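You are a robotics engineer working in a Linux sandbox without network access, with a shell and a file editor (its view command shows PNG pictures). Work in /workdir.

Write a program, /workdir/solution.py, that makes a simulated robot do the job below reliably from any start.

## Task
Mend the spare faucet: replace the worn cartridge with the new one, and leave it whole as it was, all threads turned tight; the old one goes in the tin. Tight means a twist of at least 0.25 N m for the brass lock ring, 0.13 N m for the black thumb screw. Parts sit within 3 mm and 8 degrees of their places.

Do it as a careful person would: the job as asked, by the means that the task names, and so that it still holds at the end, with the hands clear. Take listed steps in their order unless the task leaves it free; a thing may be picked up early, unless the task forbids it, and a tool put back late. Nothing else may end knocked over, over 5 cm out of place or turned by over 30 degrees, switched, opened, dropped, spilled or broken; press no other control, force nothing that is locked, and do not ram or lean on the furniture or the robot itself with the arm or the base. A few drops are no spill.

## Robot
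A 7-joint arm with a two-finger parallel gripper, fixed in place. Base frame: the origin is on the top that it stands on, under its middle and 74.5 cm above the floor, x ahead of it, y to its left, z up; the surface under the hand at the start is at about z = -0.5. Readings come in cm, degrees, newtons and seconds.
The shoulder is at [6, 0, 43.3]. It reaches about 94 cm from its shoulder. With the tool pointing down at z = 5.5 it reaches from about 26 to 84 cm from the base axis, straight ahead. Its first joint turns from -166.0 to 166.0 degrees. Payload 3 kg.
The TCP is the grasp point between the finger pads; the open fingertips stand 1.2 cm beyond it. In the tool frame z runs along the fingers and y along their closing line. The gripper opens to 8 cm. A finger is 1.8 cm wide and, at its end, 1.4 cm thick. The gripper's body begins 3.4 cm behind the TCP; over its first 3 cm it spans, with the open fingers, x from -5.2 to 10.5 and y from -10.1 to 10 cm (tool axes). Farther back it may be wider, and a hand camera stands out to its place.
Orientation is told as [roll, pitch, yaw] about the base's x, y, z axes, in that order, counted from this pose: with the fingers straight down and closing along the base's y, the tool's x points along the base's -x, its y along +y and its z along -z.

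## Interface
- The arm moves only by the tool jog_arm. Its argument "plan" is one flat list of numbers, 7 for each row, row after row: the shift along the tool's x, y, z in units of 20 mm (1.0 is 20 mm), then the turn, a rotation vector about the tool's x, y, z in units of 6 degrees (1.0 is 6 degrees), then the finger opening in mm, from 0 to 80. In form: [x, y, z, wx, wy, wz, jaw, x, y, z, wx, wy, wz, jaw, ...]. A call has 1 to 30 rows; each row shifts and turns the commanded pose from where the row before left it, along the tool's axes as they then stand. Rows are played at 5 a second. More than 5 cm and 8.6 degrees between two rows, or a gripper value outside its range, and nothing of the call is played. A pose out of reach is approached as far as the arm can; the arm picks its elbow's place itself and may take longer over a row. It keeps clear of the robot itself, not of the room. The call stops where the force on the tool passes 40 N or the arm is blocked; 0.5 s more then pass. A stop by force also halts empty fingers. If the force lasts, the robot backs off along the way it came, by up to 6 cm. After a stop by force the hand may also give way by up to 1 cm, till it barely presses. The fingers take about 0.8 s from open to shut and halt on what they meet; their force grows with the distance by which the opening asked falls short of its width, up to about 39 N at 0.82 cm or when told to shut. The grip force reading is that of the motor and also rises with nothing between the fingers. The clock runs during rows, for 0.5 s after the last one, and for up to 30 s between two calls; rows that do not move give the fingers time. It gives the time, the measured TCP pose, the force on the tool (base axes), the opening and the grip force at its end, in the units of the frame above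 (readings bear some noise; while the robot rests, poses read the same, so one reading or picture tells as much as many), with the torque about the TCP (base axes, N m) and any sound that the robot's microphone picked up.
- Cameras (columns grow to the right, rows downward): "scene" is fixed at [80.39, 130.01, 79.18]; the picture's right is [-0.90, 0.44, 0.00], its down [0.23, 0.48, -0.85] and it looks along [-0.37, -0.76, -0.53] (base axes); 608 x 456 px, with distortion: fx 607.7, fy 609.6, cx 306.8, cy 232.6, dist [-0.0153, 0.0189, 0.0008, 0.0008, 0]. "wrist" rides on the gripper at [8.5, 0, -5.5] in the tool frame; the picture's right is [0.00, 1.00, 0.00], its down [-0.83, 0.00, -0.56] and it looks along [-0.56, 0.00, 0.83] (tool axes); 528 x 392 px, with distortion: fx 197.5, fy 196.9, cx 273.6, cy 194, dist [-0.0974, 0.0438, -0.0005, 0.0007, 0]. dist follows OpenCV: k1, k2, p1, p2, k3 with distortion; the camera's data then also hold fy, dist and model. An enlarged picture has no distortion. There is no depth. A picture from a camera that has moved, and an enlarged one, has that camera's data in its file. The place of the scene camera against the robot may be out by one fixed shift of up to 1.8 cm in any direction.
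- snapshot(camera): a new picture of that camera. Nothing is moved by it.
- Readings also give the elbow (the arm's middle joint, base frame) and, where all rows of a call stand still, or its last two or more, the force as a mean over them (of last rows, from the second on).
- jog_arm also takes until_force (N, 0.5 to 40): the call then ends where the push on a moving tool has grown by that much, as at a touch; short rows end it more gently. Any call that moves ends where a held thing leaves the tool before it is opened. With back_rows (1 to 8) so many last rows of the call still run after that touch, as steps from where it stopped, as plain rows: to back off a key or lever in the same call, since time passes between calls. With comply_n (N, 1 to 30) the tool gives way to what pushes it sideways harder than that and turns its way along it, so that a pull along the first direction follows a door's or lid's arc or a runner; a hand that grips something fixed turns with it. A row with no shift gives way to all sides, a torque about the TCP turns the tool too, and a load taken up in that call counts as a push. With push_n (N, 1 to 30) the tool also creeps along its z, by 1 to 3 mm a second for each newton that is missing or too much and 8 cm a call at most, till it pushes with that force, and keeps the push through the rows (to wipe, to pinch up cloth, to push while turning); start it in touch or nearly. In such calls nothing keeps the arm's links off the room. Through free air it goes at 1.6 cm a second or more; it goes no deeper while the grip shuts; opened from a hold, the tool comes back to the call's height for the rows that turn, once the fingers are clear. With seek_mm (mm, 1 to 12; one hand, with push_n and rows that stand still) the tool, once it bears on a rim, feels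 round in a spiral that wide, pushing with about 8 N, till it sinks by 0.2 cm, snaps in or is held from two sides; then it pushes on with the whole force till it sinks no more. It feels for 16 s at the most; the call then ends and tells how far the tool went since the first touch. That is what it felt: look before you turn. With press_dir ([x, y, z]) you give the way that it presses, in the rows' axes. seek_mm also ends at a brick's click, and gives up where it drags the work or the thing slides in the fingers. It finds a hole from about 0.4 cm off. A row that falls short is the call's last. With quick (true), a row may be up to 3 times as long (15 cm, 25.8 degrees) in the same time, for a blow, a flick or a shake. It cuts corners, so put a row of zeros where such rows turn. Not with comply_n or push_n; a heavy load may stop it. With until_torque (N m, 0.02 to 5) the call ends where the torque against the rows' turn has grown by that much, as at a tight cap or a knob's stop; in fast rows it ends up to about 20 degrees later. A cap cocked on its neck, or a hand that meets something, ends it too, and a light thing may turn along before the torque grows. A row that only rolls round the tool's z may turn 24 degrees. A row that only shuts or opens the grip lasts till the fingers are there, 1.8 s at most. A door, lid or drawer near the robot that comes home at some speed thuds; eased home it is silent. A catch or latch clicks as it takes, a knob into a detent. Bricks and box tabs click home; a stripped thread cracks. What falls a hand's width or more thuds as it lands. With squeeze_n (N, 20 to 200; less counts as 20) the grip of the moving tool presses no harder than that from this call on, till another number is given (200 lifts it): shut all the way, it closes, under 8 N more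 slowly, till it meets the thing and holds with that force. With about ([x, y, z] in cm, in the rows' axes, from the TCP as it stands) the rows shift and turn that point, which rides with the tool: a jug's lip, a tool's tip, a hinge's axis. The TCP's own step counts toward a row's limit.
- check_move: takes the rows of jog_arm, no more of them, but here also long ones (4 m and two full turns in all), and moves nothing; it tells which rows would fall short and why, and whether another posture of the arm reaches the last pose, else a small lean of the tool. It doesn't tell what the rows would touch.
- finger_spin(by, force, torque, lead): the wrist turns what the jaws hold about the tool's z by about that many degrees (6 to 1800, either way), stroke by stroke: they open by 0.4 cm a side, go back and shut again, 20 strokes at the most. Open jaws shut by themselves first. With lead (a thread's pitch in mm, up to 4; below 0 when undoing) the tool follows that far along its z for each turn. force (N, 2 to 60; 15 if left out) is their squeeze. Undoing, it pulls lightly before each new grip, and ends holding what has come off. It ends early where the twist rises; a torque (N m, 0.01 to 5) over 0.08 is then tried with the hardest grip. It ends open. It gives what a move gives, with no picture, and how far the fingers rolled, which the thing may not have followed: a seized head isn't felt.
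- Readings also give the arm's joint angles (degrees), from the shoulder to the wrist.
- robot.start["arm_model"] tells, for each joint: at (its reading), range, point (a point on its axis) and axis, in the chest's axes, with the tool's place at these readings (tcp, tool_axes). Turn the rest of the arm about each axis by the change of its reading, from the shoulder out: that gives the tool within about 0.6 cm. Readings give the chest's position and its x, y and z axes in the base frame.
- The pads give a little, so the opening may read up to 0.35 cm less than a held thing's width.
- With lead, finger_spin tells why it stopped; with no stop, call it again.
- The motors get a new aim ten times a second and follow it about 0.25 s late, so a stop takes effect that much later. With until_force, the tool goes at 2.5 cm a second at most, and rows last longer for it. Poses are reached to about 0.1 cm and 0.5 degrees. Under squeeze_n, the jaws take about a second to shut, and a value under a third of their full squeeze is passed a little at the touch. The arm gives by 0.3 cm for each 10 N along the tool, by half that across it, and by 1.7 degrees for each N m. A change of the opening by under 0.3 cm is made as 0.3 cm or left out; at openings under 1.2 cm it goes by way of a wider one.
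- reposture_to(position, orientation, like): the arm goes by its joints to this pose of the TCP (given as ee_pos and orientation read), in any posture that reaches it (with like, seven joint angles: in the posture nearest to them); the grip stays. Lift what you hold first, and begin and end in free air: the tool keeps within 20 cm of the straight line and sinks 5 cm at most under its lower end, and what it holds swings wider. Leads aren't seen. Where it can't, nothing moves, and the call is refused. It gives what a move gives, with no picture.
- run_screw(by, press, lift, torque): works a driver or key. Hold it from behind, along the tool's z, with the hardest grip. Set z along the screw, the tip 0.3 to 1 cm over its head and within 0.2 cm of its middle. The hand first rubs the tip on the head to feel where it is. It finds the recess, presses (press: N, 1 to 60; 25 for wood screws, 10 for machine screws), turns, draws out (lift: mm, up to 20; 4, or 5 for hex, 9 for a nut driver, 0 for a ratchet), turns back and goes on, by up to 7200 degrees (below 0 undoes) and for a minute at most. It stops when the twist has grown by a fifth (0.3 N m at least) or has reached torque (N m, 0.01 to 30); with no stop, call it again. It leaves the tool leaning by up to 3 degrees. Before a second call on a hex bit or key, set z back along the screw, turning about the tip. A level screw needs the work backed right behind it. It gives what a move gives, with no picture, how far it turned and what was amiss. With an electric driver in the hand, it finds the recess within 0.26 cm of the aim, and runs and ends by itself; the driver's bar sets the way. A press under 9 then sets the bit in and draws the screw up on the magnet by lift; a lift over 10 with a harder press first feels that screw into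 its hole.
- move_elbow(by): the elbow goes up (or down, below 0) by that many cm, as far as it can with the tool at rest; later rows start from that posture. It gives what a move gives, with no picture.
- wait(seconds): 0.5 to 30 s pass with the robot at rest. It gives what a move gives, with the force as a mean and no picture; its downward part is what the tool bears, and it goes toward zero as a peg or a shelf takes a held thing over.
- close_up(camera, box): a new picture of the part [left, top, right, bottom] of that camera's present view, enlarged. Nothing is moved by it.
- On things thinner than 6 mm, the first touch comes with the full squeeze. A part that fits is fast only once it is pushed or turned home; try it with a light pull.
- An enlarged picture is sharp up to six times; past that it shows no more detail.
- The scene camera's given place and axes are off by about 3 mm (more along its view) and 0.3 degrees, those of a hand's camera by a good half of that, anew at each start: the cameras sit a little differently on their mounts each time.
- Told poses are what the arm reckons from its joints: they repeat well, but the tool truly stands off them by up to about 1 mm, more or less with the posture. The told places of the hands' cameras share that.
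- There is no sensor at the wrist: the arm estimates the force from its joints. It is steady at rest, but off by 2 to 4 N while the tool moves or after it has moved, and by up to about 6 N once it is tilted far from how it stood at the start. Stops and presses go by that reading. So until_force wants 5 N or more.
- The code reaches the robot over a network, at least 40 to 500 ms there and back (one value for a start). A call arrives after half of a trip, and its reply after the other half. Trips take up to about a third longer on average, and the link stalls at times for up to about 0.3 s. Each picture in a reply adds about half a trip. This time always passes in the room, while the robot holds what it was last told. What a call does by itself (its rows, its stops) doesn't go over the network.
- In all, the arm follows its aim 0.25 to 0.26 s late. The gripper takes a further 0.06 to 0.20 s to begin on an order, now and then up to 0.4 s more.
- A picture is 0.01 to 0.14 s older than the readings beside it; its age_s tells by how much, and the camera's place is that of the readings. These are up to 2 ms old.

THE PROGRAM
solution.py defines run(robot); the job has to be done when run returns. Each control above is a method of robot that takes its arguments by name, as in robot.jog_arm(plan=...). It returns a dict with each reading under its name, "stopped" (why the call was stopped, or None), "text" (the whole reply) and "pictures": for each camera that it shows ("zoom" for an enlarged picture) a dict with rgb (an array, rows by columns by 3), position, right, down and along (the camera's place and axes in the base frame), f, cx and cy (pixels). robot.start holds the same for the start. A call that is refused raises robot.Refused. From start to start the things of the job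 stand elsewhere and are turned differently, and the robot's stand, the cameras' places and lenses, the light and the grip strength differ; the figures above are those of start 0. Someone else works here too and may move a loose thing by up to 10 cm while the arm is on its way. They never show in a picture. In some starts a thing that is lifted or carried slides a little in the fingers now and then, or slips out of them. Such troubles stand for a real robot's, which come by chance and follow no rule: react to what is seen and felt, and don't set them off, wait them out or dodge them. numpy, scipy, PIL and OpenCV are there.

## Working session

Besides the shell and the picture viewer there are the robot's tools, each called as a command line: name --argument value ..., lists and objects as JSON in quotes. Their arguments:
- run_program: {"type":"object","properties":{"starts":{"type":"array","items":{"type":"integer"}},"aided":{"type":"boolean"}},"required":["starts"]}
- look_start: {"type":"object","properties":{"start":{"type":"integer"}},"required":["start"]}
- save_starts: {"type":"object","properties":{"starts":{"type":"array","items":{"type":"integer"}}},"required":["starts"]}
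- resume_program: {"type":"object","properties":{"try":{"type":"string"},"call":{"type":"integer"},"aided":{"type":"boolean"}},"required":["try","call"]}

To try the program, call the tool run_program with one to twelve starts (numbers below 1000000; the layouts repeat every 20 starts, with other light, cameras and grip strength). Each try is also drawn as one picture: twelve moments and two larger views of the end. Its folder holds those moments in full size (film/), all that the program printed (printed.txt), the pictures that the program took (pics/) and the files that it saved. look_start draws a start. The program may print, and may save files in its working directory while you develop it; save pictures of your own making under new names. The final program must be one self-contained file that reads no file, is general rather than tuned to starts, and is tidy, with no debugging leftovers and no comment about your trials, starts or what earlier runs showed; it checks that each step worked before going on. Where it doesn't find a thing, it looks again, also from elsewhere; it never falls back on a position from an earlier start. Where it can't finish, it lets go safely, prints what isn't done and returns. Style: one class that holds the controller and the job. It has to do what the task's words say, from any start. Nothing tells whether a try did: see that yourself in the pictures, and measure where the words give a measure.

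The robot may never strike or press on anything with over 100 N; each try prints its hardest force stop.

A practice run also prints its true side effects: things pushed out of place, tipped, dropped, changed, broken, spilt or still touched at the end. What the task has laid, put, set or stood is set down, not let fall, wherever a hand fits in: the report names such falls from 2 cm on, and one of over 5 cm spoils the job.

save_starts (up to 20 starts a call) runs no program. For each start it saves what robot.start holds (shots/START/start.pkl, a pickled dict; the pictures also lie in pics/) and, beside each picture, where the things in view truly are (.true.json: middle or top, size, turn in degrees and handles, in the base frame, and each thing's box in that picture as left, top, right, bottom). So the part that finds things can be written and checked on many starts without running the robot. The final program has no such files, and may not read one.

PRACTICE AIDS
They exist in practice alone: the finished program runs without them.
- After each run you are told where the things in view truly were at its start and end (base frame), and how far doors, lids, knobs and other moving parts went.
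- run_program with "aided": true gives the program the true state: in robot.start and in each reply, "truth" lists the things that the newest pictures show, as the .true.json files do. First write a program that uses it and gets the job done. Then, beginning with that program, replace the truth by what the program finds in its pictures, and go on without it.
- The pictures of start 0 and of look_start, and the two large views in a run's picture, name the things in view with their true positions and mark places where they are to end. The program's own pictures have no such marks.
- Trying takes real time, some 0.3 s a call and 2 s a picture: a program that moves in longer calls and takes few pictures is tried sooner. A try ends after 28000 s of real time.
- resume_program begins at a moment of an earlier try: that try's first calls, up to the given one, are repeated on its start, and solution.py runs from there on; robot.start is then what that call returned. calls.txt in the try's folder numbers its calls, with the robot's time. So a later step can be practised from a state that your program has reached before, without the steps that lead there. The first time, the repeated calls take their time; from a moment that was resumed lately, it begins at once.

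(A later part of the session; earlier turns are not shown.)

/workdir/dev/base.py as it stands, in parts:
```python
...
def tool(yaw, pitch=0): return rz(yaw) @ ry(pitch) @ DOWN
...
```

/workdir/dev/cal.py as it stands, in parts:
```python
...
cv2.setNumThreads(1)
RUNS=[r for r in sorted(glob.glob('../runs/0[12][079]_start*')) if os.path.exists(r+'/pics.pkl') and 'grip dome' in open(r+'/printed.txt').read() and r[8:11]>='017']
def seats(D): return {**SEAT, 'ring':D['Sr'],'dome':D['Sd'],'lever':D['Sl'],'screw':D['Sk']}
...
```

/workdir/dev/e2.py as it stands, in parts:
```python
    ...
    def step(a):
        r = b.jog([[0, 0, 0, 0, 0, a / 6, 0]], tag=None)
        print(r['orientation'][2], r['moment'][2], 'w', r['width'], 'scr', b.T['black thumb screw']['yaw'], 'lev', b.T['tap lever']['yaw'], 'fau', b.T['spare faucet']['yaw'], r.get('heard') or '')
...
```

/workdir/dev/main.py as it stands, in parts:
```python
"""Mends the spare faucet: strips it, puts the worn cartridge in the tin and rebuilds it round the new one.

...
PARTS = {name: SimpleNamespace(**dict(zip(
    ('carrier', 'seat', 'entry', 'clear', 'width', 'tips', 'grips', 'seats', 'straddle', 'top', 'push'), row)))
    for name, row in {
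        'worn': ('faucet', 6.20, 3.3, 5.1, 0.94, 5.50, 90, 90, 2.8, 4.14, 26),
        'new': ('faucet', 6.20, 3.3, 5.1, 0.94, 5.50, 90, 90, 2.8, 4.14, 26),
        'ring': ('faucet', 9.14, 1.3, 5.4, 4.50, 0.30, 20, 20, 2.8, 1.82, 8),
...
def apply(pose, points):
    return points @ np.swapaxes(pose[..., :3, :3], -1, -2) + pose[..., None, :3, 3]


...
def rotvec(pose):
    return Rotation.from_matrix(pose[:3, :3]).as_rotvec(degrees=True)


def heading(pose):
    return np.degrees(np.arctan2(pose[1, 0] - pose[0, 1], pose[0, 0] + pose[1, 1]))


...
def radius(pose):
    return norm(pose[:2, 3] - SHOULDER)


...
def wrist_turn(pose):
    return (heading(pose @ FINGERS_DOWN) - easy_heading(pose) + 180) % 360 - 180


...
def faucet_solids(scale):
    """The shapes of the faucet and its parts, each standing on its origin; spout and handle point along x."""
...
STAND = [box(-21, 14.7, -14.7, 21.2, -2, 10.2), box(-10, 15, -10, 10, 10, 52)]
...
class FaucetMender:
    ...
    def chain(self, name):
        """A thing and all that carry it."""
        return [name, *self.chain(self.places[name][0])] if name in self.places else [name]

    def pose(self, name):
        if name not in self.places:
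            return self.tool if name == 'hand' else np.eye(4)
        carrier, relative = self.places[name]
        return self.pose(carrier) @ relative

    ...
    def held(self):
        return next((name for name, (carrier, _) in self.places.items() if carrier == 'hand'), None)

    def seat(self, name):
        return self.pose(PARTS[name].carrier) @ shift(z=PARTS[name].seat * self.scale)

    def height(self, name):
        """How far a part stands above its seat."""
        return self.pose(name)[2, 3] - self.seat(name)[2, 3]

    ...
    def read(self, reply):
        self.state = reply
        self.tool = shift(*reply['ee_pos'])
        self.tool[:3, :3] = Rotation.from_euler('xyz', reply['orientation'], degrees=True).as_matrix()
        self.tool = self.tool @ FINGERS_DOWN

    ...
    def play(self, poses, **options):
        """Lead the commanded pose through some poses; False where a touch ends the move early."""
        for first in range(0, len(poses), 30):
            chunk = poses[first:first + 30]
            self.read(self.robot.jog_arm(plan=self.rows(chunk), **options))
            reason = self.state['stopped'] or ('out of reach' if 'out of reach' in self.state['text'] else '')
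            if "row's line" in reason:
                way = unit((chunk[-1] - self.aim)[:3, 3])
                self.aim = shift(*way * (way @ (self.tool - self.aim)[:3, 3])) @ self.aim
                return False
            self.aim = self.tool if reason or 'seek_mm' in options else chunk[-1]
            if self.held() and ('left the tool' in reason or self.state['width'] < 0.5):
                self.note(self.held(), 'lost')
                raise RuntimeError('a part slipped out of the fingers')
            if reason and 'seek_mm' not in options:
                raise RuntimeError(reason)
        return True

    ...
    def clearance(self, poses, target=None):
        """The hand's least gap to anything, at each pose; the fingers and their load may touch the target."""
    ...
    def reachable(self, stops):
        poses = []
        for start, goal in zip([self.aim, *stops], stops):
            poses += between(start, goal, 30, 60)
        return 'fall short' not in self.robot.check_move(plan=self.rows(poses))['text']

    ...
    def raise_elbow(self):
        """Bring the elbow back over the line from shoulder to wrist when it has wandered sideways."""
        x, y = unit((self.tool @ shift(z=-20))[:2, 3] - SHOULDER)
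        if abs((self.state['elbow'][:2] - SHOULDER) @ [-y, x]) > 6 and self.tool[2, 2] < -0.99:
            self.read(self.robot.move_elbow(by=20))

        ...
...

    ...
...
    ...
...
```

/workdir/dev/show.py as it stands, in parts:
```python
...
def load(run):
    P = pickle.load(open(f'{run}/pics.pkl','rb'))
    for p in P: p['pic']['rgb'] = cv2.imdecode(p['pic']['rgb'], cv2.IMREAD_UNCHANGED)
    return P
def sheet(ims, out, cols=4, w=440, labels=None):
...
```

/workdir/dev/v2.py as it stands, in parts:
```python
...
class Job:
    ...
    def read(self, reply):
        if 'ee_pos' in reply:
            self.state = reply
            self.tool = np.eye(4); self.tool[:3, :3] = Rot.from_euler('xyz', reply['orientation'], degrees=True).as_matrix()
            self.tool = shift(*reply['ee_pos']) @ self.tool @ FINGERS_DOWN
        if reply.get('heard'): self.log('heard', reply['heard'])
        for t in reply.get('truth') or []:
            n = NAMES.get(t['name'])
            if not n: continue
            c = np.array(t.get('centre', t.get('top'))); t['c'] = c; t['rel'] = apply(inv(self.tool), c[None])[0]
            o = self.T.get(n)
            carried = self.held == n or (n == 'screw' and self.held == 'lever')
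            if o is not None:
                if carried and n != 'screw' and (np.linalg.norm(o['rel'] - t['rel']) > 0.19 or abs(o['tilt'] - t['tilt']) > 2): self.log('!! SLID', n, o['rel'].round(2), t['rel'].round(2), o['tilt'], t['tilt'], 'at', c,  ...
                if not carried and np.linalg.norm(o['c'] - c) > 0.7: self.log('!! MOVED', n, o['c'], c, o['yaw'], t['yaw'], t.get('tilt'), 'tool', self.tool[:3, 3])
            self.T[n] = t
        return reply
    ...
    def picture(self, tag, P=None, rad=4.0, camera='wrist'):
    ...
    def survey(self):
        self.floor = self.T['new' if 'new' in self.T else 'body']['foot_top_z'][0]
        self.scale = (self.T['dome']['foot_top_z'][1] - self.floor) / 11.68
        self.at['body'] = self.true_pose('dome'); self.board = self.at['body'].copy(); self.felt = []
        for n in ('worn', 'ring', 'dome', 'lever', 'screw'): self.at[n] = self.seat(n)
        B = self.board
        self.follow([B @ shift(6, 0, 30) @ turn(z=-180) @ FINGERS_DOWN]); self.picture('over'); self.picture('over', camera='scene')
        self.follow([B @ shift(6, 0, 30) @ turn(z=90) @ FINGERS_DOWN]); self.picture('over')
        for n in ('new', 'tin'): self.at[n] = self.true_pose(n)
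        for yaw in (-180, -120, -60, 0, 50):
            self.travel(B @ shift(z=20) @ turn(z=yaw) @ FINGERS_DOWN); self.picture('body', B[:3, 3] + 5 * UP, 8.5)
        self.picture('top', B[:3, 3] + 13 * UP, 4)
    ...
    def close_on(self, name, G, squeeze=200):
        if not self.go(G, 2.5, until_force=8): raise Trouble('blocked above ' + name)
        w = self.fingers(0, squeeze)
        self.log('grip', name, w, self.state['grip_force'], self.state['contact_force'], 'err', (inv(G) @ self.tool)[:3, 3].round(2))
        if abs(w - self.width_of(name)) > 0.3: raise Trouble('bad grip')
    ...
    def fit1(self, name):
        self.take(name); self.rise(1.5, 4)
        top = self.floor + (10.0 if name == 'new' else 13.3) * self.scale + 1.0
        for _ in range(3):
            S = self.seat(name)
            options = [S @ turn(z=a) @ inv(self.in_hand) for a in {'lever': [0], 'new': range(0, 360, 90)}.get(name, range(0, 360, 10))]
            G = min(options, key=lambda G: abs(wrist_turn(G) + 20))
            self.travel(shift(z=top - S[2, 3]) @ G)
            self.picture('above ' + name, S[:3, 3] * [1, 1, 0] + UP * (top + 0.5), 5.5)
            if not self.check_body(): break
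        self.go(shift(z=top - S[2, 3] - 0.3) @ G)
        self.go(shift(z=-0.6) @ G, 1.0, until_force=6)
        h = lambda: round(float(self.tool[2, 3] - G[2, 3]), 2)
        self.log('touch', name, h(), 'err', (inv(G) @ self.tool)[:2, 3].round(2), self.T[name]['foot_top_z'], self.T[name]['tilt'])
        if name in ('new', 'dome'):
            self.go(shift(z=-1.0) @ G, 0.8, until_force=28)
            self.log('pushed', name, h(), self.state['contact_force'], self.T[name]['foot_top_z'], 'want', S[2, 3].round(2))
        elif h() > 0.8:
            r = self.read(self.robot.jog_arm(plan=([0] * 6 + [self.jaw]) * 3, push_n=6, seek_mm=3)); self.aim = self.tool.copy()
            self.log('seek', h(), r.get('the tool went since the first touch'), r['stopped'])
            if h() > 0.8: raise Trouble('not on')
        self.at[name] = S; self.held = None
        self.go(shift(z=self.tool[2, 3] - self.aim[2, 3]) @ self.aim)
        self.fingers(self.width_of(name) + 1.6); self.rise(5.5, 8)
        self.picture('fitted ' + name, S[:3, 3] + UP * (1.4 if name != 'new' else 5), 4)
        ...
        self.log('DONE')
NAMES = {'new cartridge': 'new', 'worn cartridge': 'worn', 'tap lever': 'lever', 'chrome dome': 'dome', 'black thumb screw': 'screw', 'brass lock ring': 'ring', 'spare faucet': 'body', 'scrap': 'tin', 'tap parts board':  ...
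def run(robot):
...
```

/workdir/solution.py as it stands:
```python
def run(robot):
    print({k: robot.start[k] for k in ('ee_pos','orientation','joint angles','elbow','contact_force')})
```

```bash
            if not (self.travel(over(self.pose('faucet'), self.floor + height - self.pose('faucet')[2, 3], wrist))
                    and self.see('faucet', [1, 1, 1, 0.3, 0.3, 4])):
                raise RuntimeError('the faucet is not where it was')
            sights.append((self.view, visible(self.view, self.shape('faucet'), self.pose('faucet'),
                                              self.screens('faucet'))))
            eyes.append(self.view.camera[:3, 3])
            rows.append(np.c_[np.eye(3), -self.tool[:3, :2], eyes[-1] - self.pose('faucet')[:3, 3]])
        *position, x, y, scale = np.linalg.lstsq(np.vstack(rows), np.concatenate(eyes), rcond=None)[0]
        rough = shift(*position) @ turn(z=heading(self.pose('faucet')))

        def mount_error(by):
            return inv(self.mount) @ shift(*by[6:8]) @ self.mount @ turn(*by[8:11])

        def place(view, by):
            return view.camera @ inv(view.camera @ mount_error(by)) @ rough @ nudge(by) @ scaling(scale + by[11])

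        slack = np.array([1, 1, 1, 0.1, 0.1, 3, 0.3, 0.3, 0.3, 0.3, 0.3, 0.05])
        by = polish(sights, place, np.r_[np.zeros(6), x, y, np.zeros(4)], slack, (5, 4, 3, 2, 2) + (1.5,) * 6)
        if min(match(view, place(view, by), marks) for view, marks in sights) < GOOD_MATCH:
            raise RuntimeError('the views of the faucet disagree')
        self.mount_error = self.mount_error @ mount_error(by)
        self.scale *= scale + by[11]
        self.solids = faucet_solids(self.scale)
        self.note('faucet', 'room', rough @ shift(*by[:3]) @ turn(z=by[5]))
        for name in ('worn', 'ring', 'dome', 'lever', 'screw'):
            self.note(name, PARTS[name].carrier, self.seat(name))
        # Views cannot tell the faucet's height from the camera's own; a touch on the lever does.
        offset = self.press('lever')
        self.mount_error = inv(self.mount) @ shift(z=-offset) @ self.mount @ self.mount_error
        self.note('faucet', 'room', shift(z=offset) @ self.pose('faucet'))
        self.floor = self.board[2, 3] = self.pose('faucet')[2, 3]

    def survey(self):
        self.find_board()
        self.note('faucet', 'lost', self.board)
        self.search('faucet')
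        if (inv(self.board) @ self.pose('faucet'))[0, 0] < 0:
            self.board = self.board @ turn(z=180)
        leaflet = self.board @ shift(-self.board_size[0] - 1) @ turn(y=-24)
        self.furniture = STAND + moved([box(-10, 0, -40, 40, -5, 32)], leaflet)
        self.calibrate()
        self.find_tin()
        self.note('new', 'lost', self.board)
        self.search('new')

    # ------------------------------------------------------------ handling

    def reach(self, name, goals, costs, lift):
        """Hover over one of some tool poses, given in a thing's frame, and see it there; tell which."""
        for _ in range(5):
            if self.chain(name)[-1] == 'lost':
                self.search(self.chain(name)[-2])
            base, expected = self.chain(name)[-2], self.pose(name)
            chosen = self.approach([expected @ goal for goal in goals], costs, lift, base)
            if not self.see_standing(base):
                self.note(base, 'lost')
            elif spacing(expected, self.pose(name)) < 0.6 and norm(rotvec(inv(expected) @ self.pose(name))) < 12:
                return chosen
        raise RuntimeError(f'the {name} part cannot be made out from nearby')

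    def open_round(self, name):
        self.fingers(PARTS[name].width * self.scale + 1.8)

    def grip(self, name, goal, squeeze=200):
        """Lower the open fingers round a part and close them on it."""
        self.go(shift(z=max(self.aim[2, 3] - goal[2, 3], 0)) @ goal)
        if not self.go(goal, 2.5, 8) and self.tool[2, 3] > goal[2, 3] + 0.3:
            raise RuntimeError(f'the fingers met something over the {name} part')
        self.fingers(0, squeeze)
        if abs(self.state['width'] - PARTS[name].width * self.scale) > 0.25:
            raise RuntimeError(f'the fingers missed the {name} part')

    def release(self, carrier, pose):
        """Ease the push on the held part, let go of it and lift the hand away."""
        name = self.held()
        self.note(name, carrier, pose)
        self.rise(self.tool[2, 3] - self.aim[2, 3])
        self.open_round(name)
        self.rise(4.5)

    def press(self, name, wrist=0):
        """Press on a fitted part with the fingertips; tell how far above its seat it stands."""
        part = PARTS[name]
        goal = over(self.seat(name), part.top * self.scale + TIP, wrist)
        self.fingers(part.straddle * self.scale)
        self.approach([goal], [0], 4.5, 'faucet')
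        if self.steer(shift(z=1.2) @ goal, 2.5, 8):
            self.steer(shift(z=-1.8) @ goal, 0.8, part.push)
        height = self.tool[2, 3] - goal[2, 3]
        self.go(shift(z=max(height, 0) + 4.5) @ goal)
        return height

    def take(self, name):
        """Grip a part wherever it is and lift it clear."""
        part = PARTS[name]
        screwed = {'lever': 'screw', 'ring': 'ring'}.get(name)
        if screwed and 'faucet' in self.chain(screwed):
            self.unscrew(screwed)
        goals, costs = [], []
        for lean in (0, 12, -12, 25, -25, 45, -45, 52, -52):
            tips = part.tips * self.scale + (0.2 if name == 'screw' else 0.9) * abs(np.sin(np.radians(lean)))
            for yaw in range(0, 360, part.grips):
                goals.append(shift(z=tips) @ turn(z=yaw) @ turn(y=lean) @ shift(z=TIP) @ FINGERS_DOWN)
                costs.append(abs(lean) / 5)
        self.open_round(name)
        chosen = self.reach(name, goals, costs, 5 if 'faucet' in self.chain(name) else 3.5)
        fitted = self.places[name] if 'faucet' in self.chain(name) else None
        goal = self.pose(name) @ goals[chosen]
        self.grip(name, goal)
        self.note(name, 'hand')
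        self.places[name][1][1, 3] = 0
        if not fitted:
            self.rise(1.5, 3)
        elif not (self.rise(0.8, 0.5, 14 if screwed else 32) and self.rise(part.clear - self.height(name), 1.5, 32)):
            self.go(goal, 1.5)
            self.release(fitted[0], self.pose(fitted[0]) @ fitted[1])
            raise RuntimeError(f'the {name} part does not come off')

    def set_down(self, spots, costs, lift, target=None):
        """Stand the held part on the best of some spots."""
        name = self.held()
        self.see_held()
        spot = spots[self.approach([spot @ inv(self.places[name][1]) for spot in spots], costs, lift, target)]
        self.see_held()
        if target == 'tin' and not (self.see_tin(self.look()) and self.in_tin(spot[:2, 3])):
            raise RuntimeError('the tin is not where it was')
        goal = spot @ inv(self.places[name][1])
        self.go(shift(z=lift) @ goal)
        self.go(shift(z=0.6) @ goal, 2.5, 6)
        self.go(shift(z=-1.4) @ goal, 0.8, 6)
        if self.tool[2, 3] > goal[2, 3] + 0.9:
            raise RuntimeError(f'something lies under the {name} part')
        landed = self.pose(name)
        self.release('room', shift(*landed[:2, 3], spot[2, 3]) @ turn(z=heading(landed)))
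        if not self.see_standing(name):
            self.search(name)

    def park(self):
        """Stand the held part on a roomy place of the board."""
        name = self.held()
        things = skin(self.shape('room'), 9)[:, :2]
        ends = np.array([[0, 0, 0], [4, 0, 0], [7.5, 0, 0]] if name == 'lever' else [[0, 0, 0]])
        wide, long = self.board_size - 5
        spots, costs = [], []
        for x in np.arange(3 - wide, wide, 2):
            for y in np.arange(-long, long, 2):
                for yaw in range(0, 360, 45):
                    spot = self.board @ shift(x, y) @ turn(z=yaw)
                    points = apply(spot, ends)[:, :2]
                    room = norm(points[:, None] - things, axis=-1).min()
                    if room > 4.5 and 30 < radius(spot) < 72 and inside(points, self.board, self.board_size - 3).all():
                        spots.append(spot)
                        costs.append(max(0, 8 - room) + max(0, abs(radius(spot) - 52) - 14) / 2
                                     + spacing(spot, self.tool) / 15 + max(0, x - wide + 3) / 3)
        self.set_down(spots, costs, 1.5)

    def insert(self, name):
        """Lower the held part onto its seat, feeling for the way in where it lands on a rim."""
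        part = PARTS[name]
        seats = [shift(z=part.seat * self.scale) @ turn(z=yaw) for yaw in range(0, 360, part.seats)]
        self.see_held()
        for _ in range(3):
            goals = [seat @ inv(self.places[name][1]) for seat in seats]
            seat = seats[self.reach(part.carrier, goals, np.zeros(len(seats)), part.clear)]
            for height in (part.clear - 0.3, part.entry + 0.5):
                if not self.see_held():
                    raise RuntimeError(f'the {name} part sits askew in the fingers')
                goal = self.pose(part.carrier) @ seat @ inv(self.places[name][1])
                self.steer(shift(z=height) @ goal, 2.0, 8)
            self.steer(shift(z=part.entry + 0.25) @ goal, 0.8, 6)
            self.steer(shift(z=-0.6) @ goal, 0.8, 6)
            if self.height(name) > 0.75:
                self.play([self.aim] * 3, push_n=part.push if name == 'new' else 6, seek_mm=3)
            if self.height(name) < 0.9:
                return self.release(part.carrier, self.seat(name))
            self.rise(part.clear - self.height(name), 1.5, 32)
        raise RuntimeError(f'the {name} part does not go on')

    # ------------------------------------------------------------ threads

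    def grip_thread(self, name, height, wrist, squeeze):
        """Swing the open fingers round a threaded part, some height above its seat, and grip it."""
        goal = over(self.seat(name), PARTS[name].tips * self.scale + TIP + height, wrist)
        self.roll(wrist_turn(self.aim) - wrist, 110)
        self.grip(name, goal, squeeze)

    def hover_thread(self, name, wrist):
        self.open_round(name)
        goal = over(self.seat(name), PARTS[name].tips * self.scale + TIP, wrist)
        self.reach('faucet', [inv(self.pose('faucet')) @ goal @ turn(z=yaw) for yaw in (0, 120, 240)], [0, 5, 5], 5)

    def unscrew(self, name):
        """Turn a part until it lifts freely, and leave it resting on its thread."""
        thread = THREADS[name]
        self.hover_thread(name, -110)
        for stroke in range(14):
            self.grip_thread(name, thread.pitch * min(stroke * 220 / 360, thread.turns), -110, 20 if stroke else 200)
            self.roll(-30, 75 if stroke else 25)
            self.roll(-190)
            loose = stroke > 2 and self.rise(0.6, 0.6, 7)
            if loose:
                self.rise(-0.5, 1.0)
            self.open_round(name)
            if loose:
                self.note(name, PARTS[name].carrier, shift(z=thread.pitch * thread.turns) @ self.seat(name))
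                return self.rise(5)
        raise RuntimeError(f'the {name} does not come undone')

    def twist(self, limit=np.inf):
        """The torque met while rolling on in small steps, which stop at a limit."""
        readings = []
        while len(readings) < 10:
            self.roll(2.5)
            readings.append(self.state['moment'][2])
            if len(readings) > 1 and min(readings[-2:]) > limit:
                return min(readings[-2:])
        return np.mean(readings[2:])

    def tighten(self, name):
        """Run a part down its thread with a light grip, then turn it with the hardest until it resists twice."""
        thread = THREADS[name]
        self.hover_thread(name, 110)
        for stroke in range(16):
            left = max(thread.turns - stroke * 200 / 360, 0)
            self.grip_thread(name, thread.pitch * left, 125, 20)
            self.rise(-0.15)
            self.roll(220 if left else 150)
            self.open_round(name)
            if not left and self.feels_tight(name):
                break
        else:
            raise RuntimeError(f'the {name} does not tighten')
        self.rise(5)
        self.note(name, PARTS[name].carrier, self.seat(name))
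        if self.press(name) > 0.2:
            raise RuntimeError(f'the {name} binds above its seat')

    def feels_tight(self, name):
        thread = THREADS[name]
        wrist, idle = wrist_turn(self.aim), self.twist()
        for _ in range(2):
            self.grip_thread(name, 0, wrist, 200)
            twist = self.twist(idle + thread.ample) - idle
            self.open_round(name)
            if twist < thread.tight:
                return False
        return True

    # ------------------------------------------------------------ the job

    def remove(self, name):
        """Take a part off the faucet and stand it on the board."""
        if 'lost' in self.chain(name):
            self.search(self.chain(name)[-2])
        if 'faucet' in self.chain(name):
            self.take(name)
            if name == 'lever' and 'lever' in self.chain('screw'):
                self.note('screw', 'lever', self.seat('screw'))
            self.park()

    def discard(self, name):
        """Stand a part in the tin."""
        if 'lost' in self.chain(name):
            self.search(self.chain(name)[-2])
        if not self.in_tin((self.pose(name) @ shift(z=3))[:2, 3]):
            self.take(name)
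            self.find_tin()
            along = [0, *np.linspace(-1, 1, 4) * (self.tin_size[1] - 3.3)]
            spots = [self.pose('tin') @ shift(0, y, TIN_FLOOR) @ turn(z=yaw) for y in along for yaw in range(0, 360, 45)]
            costs = [spacing(spot, self.pose('tin')) + 2 * max(0, radius(spot) - 76) for spot in spots]
            self.set_down(spots, costs, 5, 'tin')
        if not self.in_tin((self.pose(name) @ shift(z=3))[:2, 3]):
            raise RuntimeError(f'the {name} part is not in the tin')

    def fit(self, name):
        """Put a part on the faucet, and press it home unless it is threaded."""
        if name == 'screw' and 'faucet' in self.chain(name):
            if self.press(name) > -0.5:
                return
            self.note(name, 'lost', self.board)
        self.take(name)
        self.insert(name)
        if name not in THREADS:
            for wrist in (0, -90, 45):
                height = self.press(name, wrist)
                if abs(height) < 0.15:
                    return
            self.note(name, PARTS[name].carrier if height > 0 else 'lost', shift(z=height) @ self.seat(name))
            raise RuntimeError(f'the {name} part is not home')

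    def get_clear(self):
        """Put down whatever is held and lift the hand away."""
        try:
            if self.held():
                name = self.held()
                on_faucet = spacing(self.pose(name), self.pose('faucet')) < 3
                self.rise(max(PARTS[name].clear - self.height(name), 0) if on_faucet else 1.5, 1.5, 32)
                self.park()
        except (RuntimeError, self.robot.Refused):
            if self.held():
                self.rise(self.floor - self.aim[2, 3], 2.0, 6)
                self.release('lost', self.pose(self.held()))
        self.fingers(self.state['width'] + 1.5 if self.opening == 0 else self.opening)
        self.rise(np.clip(self.floor + 24 - self.aim[2, 3], 0, 6))

    def attempt(self, step, *arguments):
        """Try a step a few times, getting clear after each setback; tell the last setback if it never works."""
        setback = None
        for _ in range(5):
            try:
                if setback:
                    self.get_clear()
                step(*arguments)
                return None
            except (RuntimeError, self.robot.Refused) as trouble:
                setback = trouble
        return setback

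    def mend(self):
        steps = [('find the faucet, the tin and the new cartridge', self.survey),
                 ('take off the thumb screw and the lever', self.remove, 'lever'),
                 ('take off the dome', self.remove, 'dome'),
                 ('take off the lock ring', self.remove, 'ring'),
                 ('put the worn cartridge in the tin', self.discard, 'worn'),
                 ('fit the new cartridge', self.fit, 'new'),
                 ('fit the lock ring', self.fit, 'ring'),
                 ('tighten the lock ring', self.tighten, 'ring'),
                 ('fit the dome', self.fit, 'dome'),
                 ('fit the lever', self.fit, 'lever'),
                 ('fit the thumb screw', self.fit, 'screw'),
                 ('tighten the thumb screw', self.tighten, 'screw')]
        setback = None
        while steps and not (setback := self.attempt(*steps[0][1:])):
            del steps[0]
        self.attempt(self.get_clear)
        print(f'Not done ({setback}): ' + '; '.join(step[0] for step in steps) if steps else 'The faucet is mended.')


def run(robot):
    FaucetMender(robot).mend()
EOF
cd /workdir/dev && python3 -c "import main, sys; print(sys.version)"; wc main.py
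```

```text
3.13.15 (main, Aug  5 2026, 12:25:43) [GCC 15.3.0]
 1058  6188 52461 main.py
```

```bash
cd /workdir && head -12 runs/020_start3/calls.txt | cut -c1-150; cat > dev/harness.py <<'EOF'


# ================================================================ DEV HARNESS
import pickle, traceback, time, base64, zlib, sys
NAMES = {'new cartridge': 'new', 'worn cartridge': 'worn', 'tap lever': 'lever', 'chrome dome': 'dome', 'black thumb screw': 'screw', 'brass lock ring': 'ring', 'spare faucet': 'faucet', 'scrap': 'tin', 'tap parts board': 'board'}
CENTRE = {'new': (0, 0, 3.55), 'worn': (0, 0, 3.55), 'lever': (3.27, 0, 1.35), 'dome': (0, 0, 1.38), 'screw': (0, 0, 1.17), 'ring': (0, 0, .85), 'faucet': (3.13, 0, 5.0), 'tin': (0, 0, .45)}
KEEP = ('aim', 'opening', 'lens', 'mount', 'mount_error', 'tint', 'floor', 'scale', 'furniture', 'board', 'board_size', 'tin_size', 'places')
LOG = open('log.txt', 'w'); PICS = []; LAST = {}
np.set_printoptions(suppress=True, precision=2, linewidth=200)
_locate, _study = locate, study
def study(picture, *a):
    d = dict(picture); d['rgb'] = cv2.imencode('.jpg', picture['rgb'], [1, 95])[1]
    PICS.append(dict(pic=d, args=a, tag='', camera='wrist')); return _study(picture, *a)
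def locate(view, solids, guesses, scatter, screens, pivot=None):
    LAST['r'] = r = _locate(view, solids, guesses, scatter, screens, pivot); return r
class Proxy:
    def __init__(self, robot): self._r = robot; self.n = 0; self.start = robot.start; self.Refused = robot.Refused; self.job = None
    def __getattr__(self, k):
        f = getattr(self._r, k)
        def g(**a):
            self.n += 1; r = f(**a)
            if self.job: self.job.absorb(k, a, r)
            return r
        return g
class Done(BaseException): pass
class Dev(FaucetMender):
    def log(self, *a): print(self.robot.n, f"{self.state['clock']:.0f}s", *[round(float(v), 3) if isinstance(v, (float, np.floating)) else v for v in a], file=LOG, flush=True)
    def absorb(self, k, a, r):
        if r.get('heard'): self.log('heard', r['heard'])
        if k == 'check_move' and 'fall short' in r['text']: self.log('check', r['text'][:130])
        if r.get('stopped') and "row's line" not in r['stopped']: self.log('STOP', r['stopped'][:100], r.get('the tool went since the first touch', ''))
        if k == 'move_elbow': self.log('elbow', self.state['elbow'], r['elbow'], np.subtract(r['ee_pos'], self.state['ee_pos']), r['joint angles'])
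        for t in r.get('truth') or []:
            n = NAMES.get(t['name'])
            if n:
                t['c'] = np.array(t.get('centre', t.get('top'))); o = self.T.get(n); self.T[n] = t
                if o is not None and n in self.places and 'hand' not in self.chain(n) and norm(o['c'] - t['c']) > 0.9: self.log('!! MOVED', n, o['c'], t['c'], t.get('tilt'), 'tool', self.tool[:3, 3])
    def error(self, n, pose):
        if n not in self.T: return ''
        t = self.T[n]; e = apply(pose, np.array([CENTRE[n]]) * self.scale)[0] - t['c']; p = {'new': 90, 'worn': 90, 'tin': 180}.get(n, 360)
        tilt = np.degrees(np.arccos(np.clip(pose[2, 2], -1, 1)))
        return f"err {e} tilt {tilt:.1f}/{t.get('tilt')}" + ('' if n in ('ring', 'dome', 'screw') else f" yaw {(heading(pose) - t['yaw'] + 90 + p / 2) % p - p / 2:.1f}")
    def snap(self):
        d = {k: getattr(self, k) for k in KEEP}; d['lens'] = {**self.lens, 'rgb': self.lens['rgb'].shape}; d['furniture'] = self.furniture[2:]; d['tin'] = self.solids.get('tin')
        return pickle.loads(pickle.dumps(d))
    def restore(self, d):
        vars(self).update(d); self.lens = {**self.lens, 'rgb': np.zeros(self.lens['rgb'], np.uint8)}; self.furniture = STAND + self.furniture
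        self.solids = faucet_solids(self.scale)
        if d['tin']: self.solids['tin'] = d['tin']
    def look(self, *a):
        v = super().look(*a); s = self.snap(); s['furniture'] = []
        PICS[-1].update(snap=s, tool=self.tool, width=self.state['width'], truth=dict(self.T), tag='wide'); return v
    def see(self, name, scatter, guesses=None, *a):
        c = self.places[name][0]; before = self.pose(name); t0 = time.process_time(); ok = super().see(name, scatter, guesses, *a); score, pose = LAST['r']
        PICS[-1].update(tag=f'{name} {c} {score:.2f}', name=name, scatter=scatter, guesses=guesses, result=(score, pose))
        d = inv(self.tool) @ pose @ inv(before) @ self.tool
        self.log('see' if ok else 'MISS', f'#{len(PICS) - 1}', name, c, score, self.error(name, pose), f'chg {d[:3, 3]} {rotvec(d).round(1)}' if c == 'hand' else '', f'{time.process_time() - t0:.1f}s')
        return ok
    def see_tin(self, view):
        ok = super().see_tin(view); self.log('tin', f'#{len(PICS) - 1}', ok, ok and (self.error('tin', self.pose('tin')), self.tin_size * 2), self.T.get('tin', {}).get('size')); return ok
    def find_board(self):
        super().find_board(); t = self.T.get('board', {}); self.log('board', self.board[:2, 3], heading(self.board), self.board_size * 2, t.get('c'), t.get('yaw'), t.get('size'))
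    def calibrate(self):
        super().calibrate(); self.log('CAL', self.scale, 'floor', self.floor, self.T.get('faucet', {}).get('foot_top_z'), self.error('dome', self.pose('dome')), self.mount_error[:3, 3], rotvec(self.mount_error))
    def press(self, name, *a, **k):
        h = super().press(name, *a, **k); self.log('PRESS', name, h, self.T.get(name, {}).get('tilt')); return h
    def grip(self, name, goal, squeeze=200):
        try: super().grip(name, goal, squeeze)
        finally: self.log('grip' if sys._getframe(1).f_code.co_name == 'take' else '  stroke', name, self.state['width'] / self.scale, self.state['grip_force'], (inv(goal) @ self.tool)[:3, 3], self.state['contact_force'], self.T.get(name, {}).get('yaw'), self.T.get('faucet', {}).get('yaw'))
    def approach(self, goals, costs, lift, target=None):
        t0 = time.process_time(); i = super().approach(goals, costs, lift, target); g = goals[i]
        if len(goals) > 3: self.log('approach', len(goals), 'wrist', round(wrist_turn(g)), 'lean', round(np.degrees(np.arccos(min(1, -g[2, 2])))), 'gap', self.clearance([g], target), 'at', (inv(self.board) @ g)[:2, 3], 'r', round(radius(g)), f'{time.process_time() - t0:.1f}s')
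        return i
    def twist(self, *a):
        r = super().twist(*a); self.log('  twist', r, *a); return r
    def steer(self, goal, speed, force):
        ok = super().steer(goal, speed, force)
        if self.held(): n = self.held(); self.log('  steer', ok, 'h', self.height(n), 'off', (self.pose(n) - self.seat(n))[:2, 3], self.state['contact_force'], 'tilt', self.T.get(n, {}).get('tilt'))
        return ok
    def release(self, carrier, pose):
        n = self.held(); self.log('release', n, carrier, 'dz', self.pose(n)[2, 3] - pose[2, 3], self.state['contact_force'], 'tilt', self.T.get(n, {}).get('tilt')); super().release(carrier, pose)
    def attempt(self, step, *a):
        key = ' '.join([step.__name__, *a])
        if self.skip:
            if key != self.skip: return None
            self.skip = None
        self.log('====', key); self.states[key] = (self.robot.n, self.snap())
        if key == CONFIG.get('stop'): raise Done()
        if key in CONFIG: CONFIG[key](self)
        def logged(*a):
            try: step(*a)
            except (RuntimeError, self.robot.Refused) as e:
                self.log('!! SETBACK', e, [f.name for f in traceback.extract_tb(e.__traceback__)][1:], self.state['joint angles']); raise
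        return super().attempt(logged, *a)
    def verdict(self):
        T = self.T
        if not all(n in T for n in PARTS): return
        f = T['faucet']; z0 = f['foot_top_z'][0]
        self.log('END', {n: (round(T[n]['foot_top_z'][0] - z0 - (PARTS[n].seat + 11.93 * (n == 'screw')) * float(self.scale), 2), T[n]['tilt']) for n in PARTS if n != 'worn'},
                 'lever yaw', T['lever']['yaw'] - f['yaw'], 'new yaw', (T['new']['yaw'] - f['yaw'] + 45) % 90 - 45, 'worn', T['worn']['c'] - T['tin']['c'], 'faucet', f['yaw'] - self.yaw0 if hasattr(self, 'yaw0') else '')
def run(robot):
    p = Proxy(robot)
    if 'resume' in CONFIG:
        j = Dev.__new__(Dev); j.robot = p; j.skip, blob = CONFIG['resume']; j.restore(pickle.loads(zlib.decompress(base64.b64decode(blob)))); j.read(robot.wait(seconds=0.5)); p.n = CONFIG['call'] + 1
    else: j = Dev(p); j.skip = None
    j.T = {}; j.states = {}; p.job = j; j.absorb('', {}, robot.start)
    if 'faucet' in j.T: j.yaw0 = j.T['faucet']['yaw']
    try: j.mend()
    except Done: pass
    except Exception: j.log('CRASH', traceback.format_exc())
    finally:
        j.verdict(); pickle.dump(PICS, open('pics.pkl', 'wb')); pickle.dump(j.states, open('states.pkl', 'wb'))
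CONFIG = {}
EOF
cat > dev/mk.py <<'EOF'
"""mk.py [stop=key] [resume=run:key] [extra=file]"""
import sys, pickle, zlib, base64
s = open('/workdir/dev/main.py').read() + open('/workdir/dev/harness.py').read()
for a in sys.argv[1:]:
    k, v = a.split('=', 1)
    if k == 'stop': s += f"CONFIG['stop'] = {v!r}\n"
    if k == 'extra': s += open(v).read()
    if k == 'resume':
        run, key = v.split(':'); n, d = pickle.load(open(f'/workdir/runs/{run}/states.pkl', 'rb'))[key]; print('resume at call', n)
        s += f"CONFIG['resume'] = {key!r}, {base64.b64encode(zlib.compress(pickle.dumps(d)))!r}\nCONFIG['call'] = {n}\n"
compile(s, 'solution.py', 'exec'); open('/workdir/solution.py', 'w').write(s)
EOF
python3 dev/mk.py "stop=remove lever"
```

```text
1 2.6 s jog_arm
2 2.8 s snapshot
3 3.1 s snapshot
4 9.8 s jog_arm
5 11.5 s jog_arm
6 11.7 s snapshot
7 12.0 s check_move
8 18.6 s jog_arm
9 21.3 s jog_arm
10 21.4 s close_up
11 21.7 s check_move
12 24.2 s jog_arm
```

run_program --starts '[20,32,14]' --aided true

```text
start 20: the program ran to its end; ended at 14 s after 15 calls; force stops 0; side effects: none; picture: runs/025_start20/film.png
truly, at the start (base frame, cm): new cartridge middle [30.3, 18.6, 4.0], turned -57.0 degrees; tap lever middle [36.9, 33.5, 13.9], turned -138.0 degrees; chrome dome middle [39.1, 31.0, 10.9], turned -138.0 degrees; black thumb screw middle [39.1, 31.0, 14.4], turned -138.0 degrees; scrap top [48.4, 51.6, 0.9], turned -138.0 degrees; tap leaflet middle [51.2, 8.4, 13.4], turned -136.0 degrees; spare faucet middle [37.0, 33.4, 5.5], turned -138.0 degrees
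truly, at the end (base frame, cm): new cartridge middle [30.3, 18.6, 4.0], turned -57.0 degrees; tap lever middle [36.9, 33.5, 13.9], turned -138.0 degrees; chrome dome middle [39.1, 31.0, 10.9], turned -138.0 degrees; black thumb screw middle [39.1, 31.0, 14.4], turned -138.0 degrees; scrap top [48.4, 51.6, 0.9], turned -138.0 degrees; tap leaflet middle [51.2, 8.4, 13.4], turned -136.0 degrees
Not done (stopped in row 1: the arm was blocked (hand on something outside); the commanded pose is now the measured one): find the faucet, the tin and the new cartridge; take off the thumb screw and the lever; take off the dome; take off the lock ring; put the worn cartridge in the tin; fit the new cartridge; fit the lock ring; tighten the lock ring; fit the dome; fit the lever; fit the thumb screw; tighten the thumb screw

start 32: the program ran to its end; ended at 81 s after 54 calls; force stops 0; side effects: none; picture: runs/025_start32/film.png
truly, at the start (base frame, cm): new cartridge middle [17.0, 26.5, 3.7], turned -163.0 degrees; tap lever middle [16.2, 44.2, 13.0], turned -101.0 degrees; chrome dome middle [19.4, 43.6, 10.2], turned -101.0 degrees; black thumb screw middle [19.4, 43.6, 13.7], turned -38.0 degrees; scrap top [14.3, 65.0, 0.6], turned -101.0 degrees; tap leaflet middle [40.1, 34.8, 12.4], turned -97.0 degrees
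truly, at the end (base frame, cm): new cartridge middle [17.0, 26.5, 3.7], turned -163.0 degrees; tap lever middle [16.2, 44.2, 13.0], turned -101.0 degrees; chrome dome middle [19.4, 43.6, 10.2], turned -101.0 degrees; black thumb screw middle [19.4, 43.6, 13.7], turned -38.0 degrees; scrap top [14.3, 65.0, 0.6], turned -101.0 degrees; spare faucet middle [16.4, 44.2, 5.1], turned -101.0 degrees; tap parts board middle [14.2, 44.6, -0.2], turned -101.0 degrees; tap leaflet middle [40.1, 34.8, 12.4], turned -97.0 degrees; tin middle [14.3, 65.0, 1.5], turned -101.0 degrees

start 14: the program ran to its end; ended at 48 s after 41 calls; force stops 0; side effects: none; picture: runs/025_start14/film.png
truly, at the start (base frame, cm): new cartridge middle [46.0, 16.6, 3.7], turned -3.0 degrees; tap lever middle [54.0, 21.9, 13.1], turned -145.0 degrees; chrome dome middle [55.9, 19.3, 10.3], turned -145.0 degrees; black thumb screw middle [55.9, 19.3, 13.8], turned 174.0 degrees; scrap top [68.2, 39.0, 0.6], turned -145.0 degrees; spare faucet middle [54.1, 21.8, 5.2], turned -145.0 degrees; tap parts board middle [52.9, 23.5, -0.2], turned -145.0 degrees; tin middle [68.2, 39.0, 1.5], turned -145.0 degrees; tap leaflet middle [69.1, -2.4, 13.7], turned -154.0 degrees
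truly, at the end (base frame, cm): new cartridge middle [46.0, 16.6, 3.7], turned -3.0 degrees; tap lever middle [54.0, 21.9, 13.1], turned -145.0 degrees; chrome dome middle [55.9, 19.3, 10.3], turned -145.0 degrees; black thumb screw middle [55.9, 19.3, 13.8], turned 174.0 degrees; scrap top [68.2, 39.0, 0.6], turned -145.0 degrees
Not done (out of reach): find the faucet, the tin and the new cartridge; take off the thumb screw and the lever; take off the dome; take off the lock ring; put the worn cartridge in the tin; fit the new cartridge; fit the lock ring; tighten the lock ring; fit the dome; fit the lever; fit the thumb screw; tighten the thumb screw
```

```bash
cd /workdir && for s in 20 32 14; do echo == $s; cut -c1-260 runs/025_start$s/log.txt; done
```

```text
== 20
0 0s ==== survey
1 0s STOP stopped in row 4: the arm was blocked (hand on something outside); the commanded pose is now the mea 
1 2s !! SETBACK stopped in row 4: the arm was blocked (hand on something outside); the commanded pose is now the measured one ['survey', 'find_board', 'find_board', 'rise', 'go', 'play'] [0.5, -16.9, -0.2, 146.4, -0.1, 50.5, 0.4]
4 3s STOP stopped in row 1: the arm was blocked (hand on something outside); the commanded pose is now the mea 
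4 4s !! SETBACK stopped in row 1: the arm was blocked (hand on something outside); the commanded pose is now the measured one ['survey', 'find_board', 'find_board', 'rise', 'go', 'play'] [0.5, -17.3, -0.2, 146.5, -0.1, 51.7, 0.4]
7 6s STOP stopped in row 1: the arm was blocked (hand on something outside); the commanded pose is now the mea 
7 7s !! SETBACK stopped in row 1: the arm was blocked (hand on something outside); the commanded pose is now the measured one ['survey', 'find_board', 'find_board', 'rise', 'go', 'play'] [0.6, -17.6, -0.2, 146.5, 0.0, 53.0, 0.4]
10 8s STOP stopped in row 1: the arm was blocked (hand on something outside); the commanded pose is now the mea 
10 9s !! SETBACK stopped in row 1: the arm was blocked (hand on something outside); the commanded pose is now the measured one ['survey', 'find_board', 'find_board', 'rise', 'go', 'play'] [0.6, -17.8, -0.2, 146.5, 0.0, 54.2, 0.4]
13 11s STOP stopped in row 1: the arm was blocked (hand on something outside); the commanded pose is now the mea 
13 12s !! SETBACK stopped in row 1: the arm was blocked (hand on something outside); the commanded pose is now the measured one ['survey', 'find_board', 'find_board', 'rise', 'go', 'play'] [0.6, -18.1, -0.2, 146.6, 0.1, 55.5, 0.5]
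13 12s ==== get_clear
== 32
0 0s ==== survey
11 16s board [14.27 44.43] 168.996 [28.43 58.15] [14.2 44.6 -0.2] -101.0 [59.5, 29.0, 0.9]
15 22s see #6 faucet lost 0.622 err [-0.04 -0.07 -0.75] tilt 0.0/0 yaw -0.0  1.3s
18 27s see #7 faucet room 0.635 err [-0.02 -0.14 -0.6 ] tilt 0.2/0 yaw 0.1  1.1s
21 32s see #8 faucet room 0.637 err [-0.05 -0.02 -0.45] tilt 0.2/0 yaw -0.2  1.0s
24 37s see #9 faucet room 0.616 err [-0.09 -0.11 -0.59] tilt 0.4/0 yaw -0.1  1.0s
27 42s see #10 faucet room 0.571 err [-0.18 -0.16 -0.46] tilt 0.2/0 yaw 1.0  1.0s
30 47s see #11 faucet room 0.612 err [-0.05  0.02 -0.63] tilt 0.1/0 yaw -0.5  0.9s
33 51s see #12 faucet room 0.623 err [-0.14  0.01 -0.88] tilt 0.2/0 yaw -0.2  1.0s
39 65s PRESS lever -0.057 3
39 65s CAL 0.975 floor 0.193 [0.2, 10.0] err [-0.03 -0.07  0.05] tilt 0.0/0 [-0.02  0.07  0.12] [-0.32 -0.09 -0.04]
42 68s tin #13 True ('err [ 0.06 -0.97  0.03] tilt 0.0/None yaw -0.3', array([ 8.92, 11.96])) [10.6, 8.2]
46 70s MISS #15 new lost 0.12 err [-4.43 46.41 -1.9 ] tilt 90.0/0 yaw -22.6  0.9s
47 70s MISS #16 new lost 0.059 err [-0.21 33.3  -1.9 ] tilt 90.0/0 yaw 44.2  0.8s
48 70s MISS #17 new lost 0.061 err [-2.17 33.02 -1.9 ] tilt 90.0/0 yaw -18.9  0.8s
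49 70s MISS #18 new lost 0.127 err [ 0.67 45.45 -1.9 ] tilt 90.0/0 yaw -16.7  0.7s
50 70s MISS #19 new lost 0.101 err [-2.58 46.08 -1.9 ] tilt 90.0/0 yaw -19.9  0.7s
54 80s see #21 new lost 0.698 err [-0.01  0.1  -0.05] tilt 0.0/0 yaw 2.8  0.8s
54 80s ==== remove lever
== 14
0 0s ==== survey
15 26s !! SETBACK the board is nowhere to be seen ['survey', 'find_board', 'find_board'] [77.2, -21.0, 29.4, 146.0, 12.4, 53.3, -9.5]
21 33s !! SETBACK out of reach ['survey', 'find_board', 'find_board', 'go', 'play'] [158.8, -27.6, -40.2, 148.2, -21.3, 55.4, 16.5]
27 38s !! SETBACK out of reach ['survey', 'find_board', 'find_board', 'go', 'play'] [157.0, -23.4, -37.7, 146.3, -17.5, 53.9, 13.8]
33 42s !! SETBACK out of reach ['survey', 'find_board', 'find_board', 'go', 'play'] [155.6, -22.7, -36.4, 145.9, -16.5, 53.9, 13.0]
39 46s !! SETBACK out of reach ['survey', 'find_board', 'find_board', 'go', 'play'] [155.7, -22.6, -36.5, 146.0, -16.5, 53.6, 12.5]
39 46s ==== get_clear
```

View /workdir/runs/025_start20/film.png

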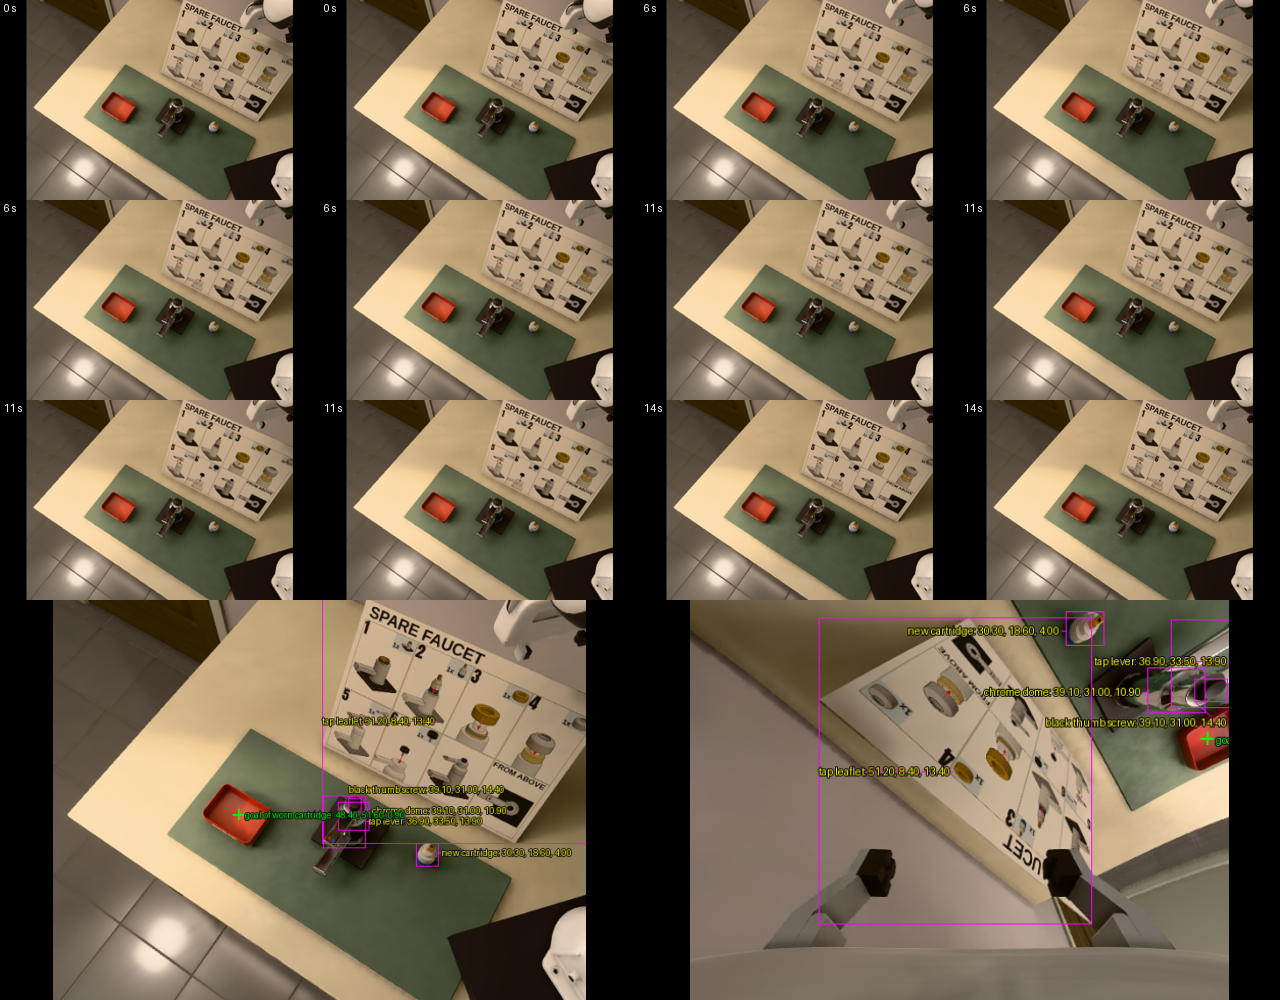

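```bash
cd /workdir && python3 - <<'E'
import pickle, numpy as np, cv2, sys, json, glob
sys.path.insert(0,'dev')
from show import *
ims=[];lab=[]
for i in range(60):
    S=pickle.load(open(f'shots/{i}/start.pkl','rb')); p=S['pictures']['scene']
    ims.append((p['along'][2],i,p['rgb']))
ims.sort(key=lambda a:-a[0])
sheet([a[2] for a in ims[:20]],'m1.png',5,390,[a[1] for a in ims[:20]])
P=load('runs/025_start14')[:4]+load('runs/025_start32')[:4]+load('runs/025_start32')[12:20]
sheet([p['pic']['rgb'] for p in P],'m2.png',4,440,[p['tag']+' %d'%p['pic']['f'] for p in P])
E
```

```text
(no output)
```

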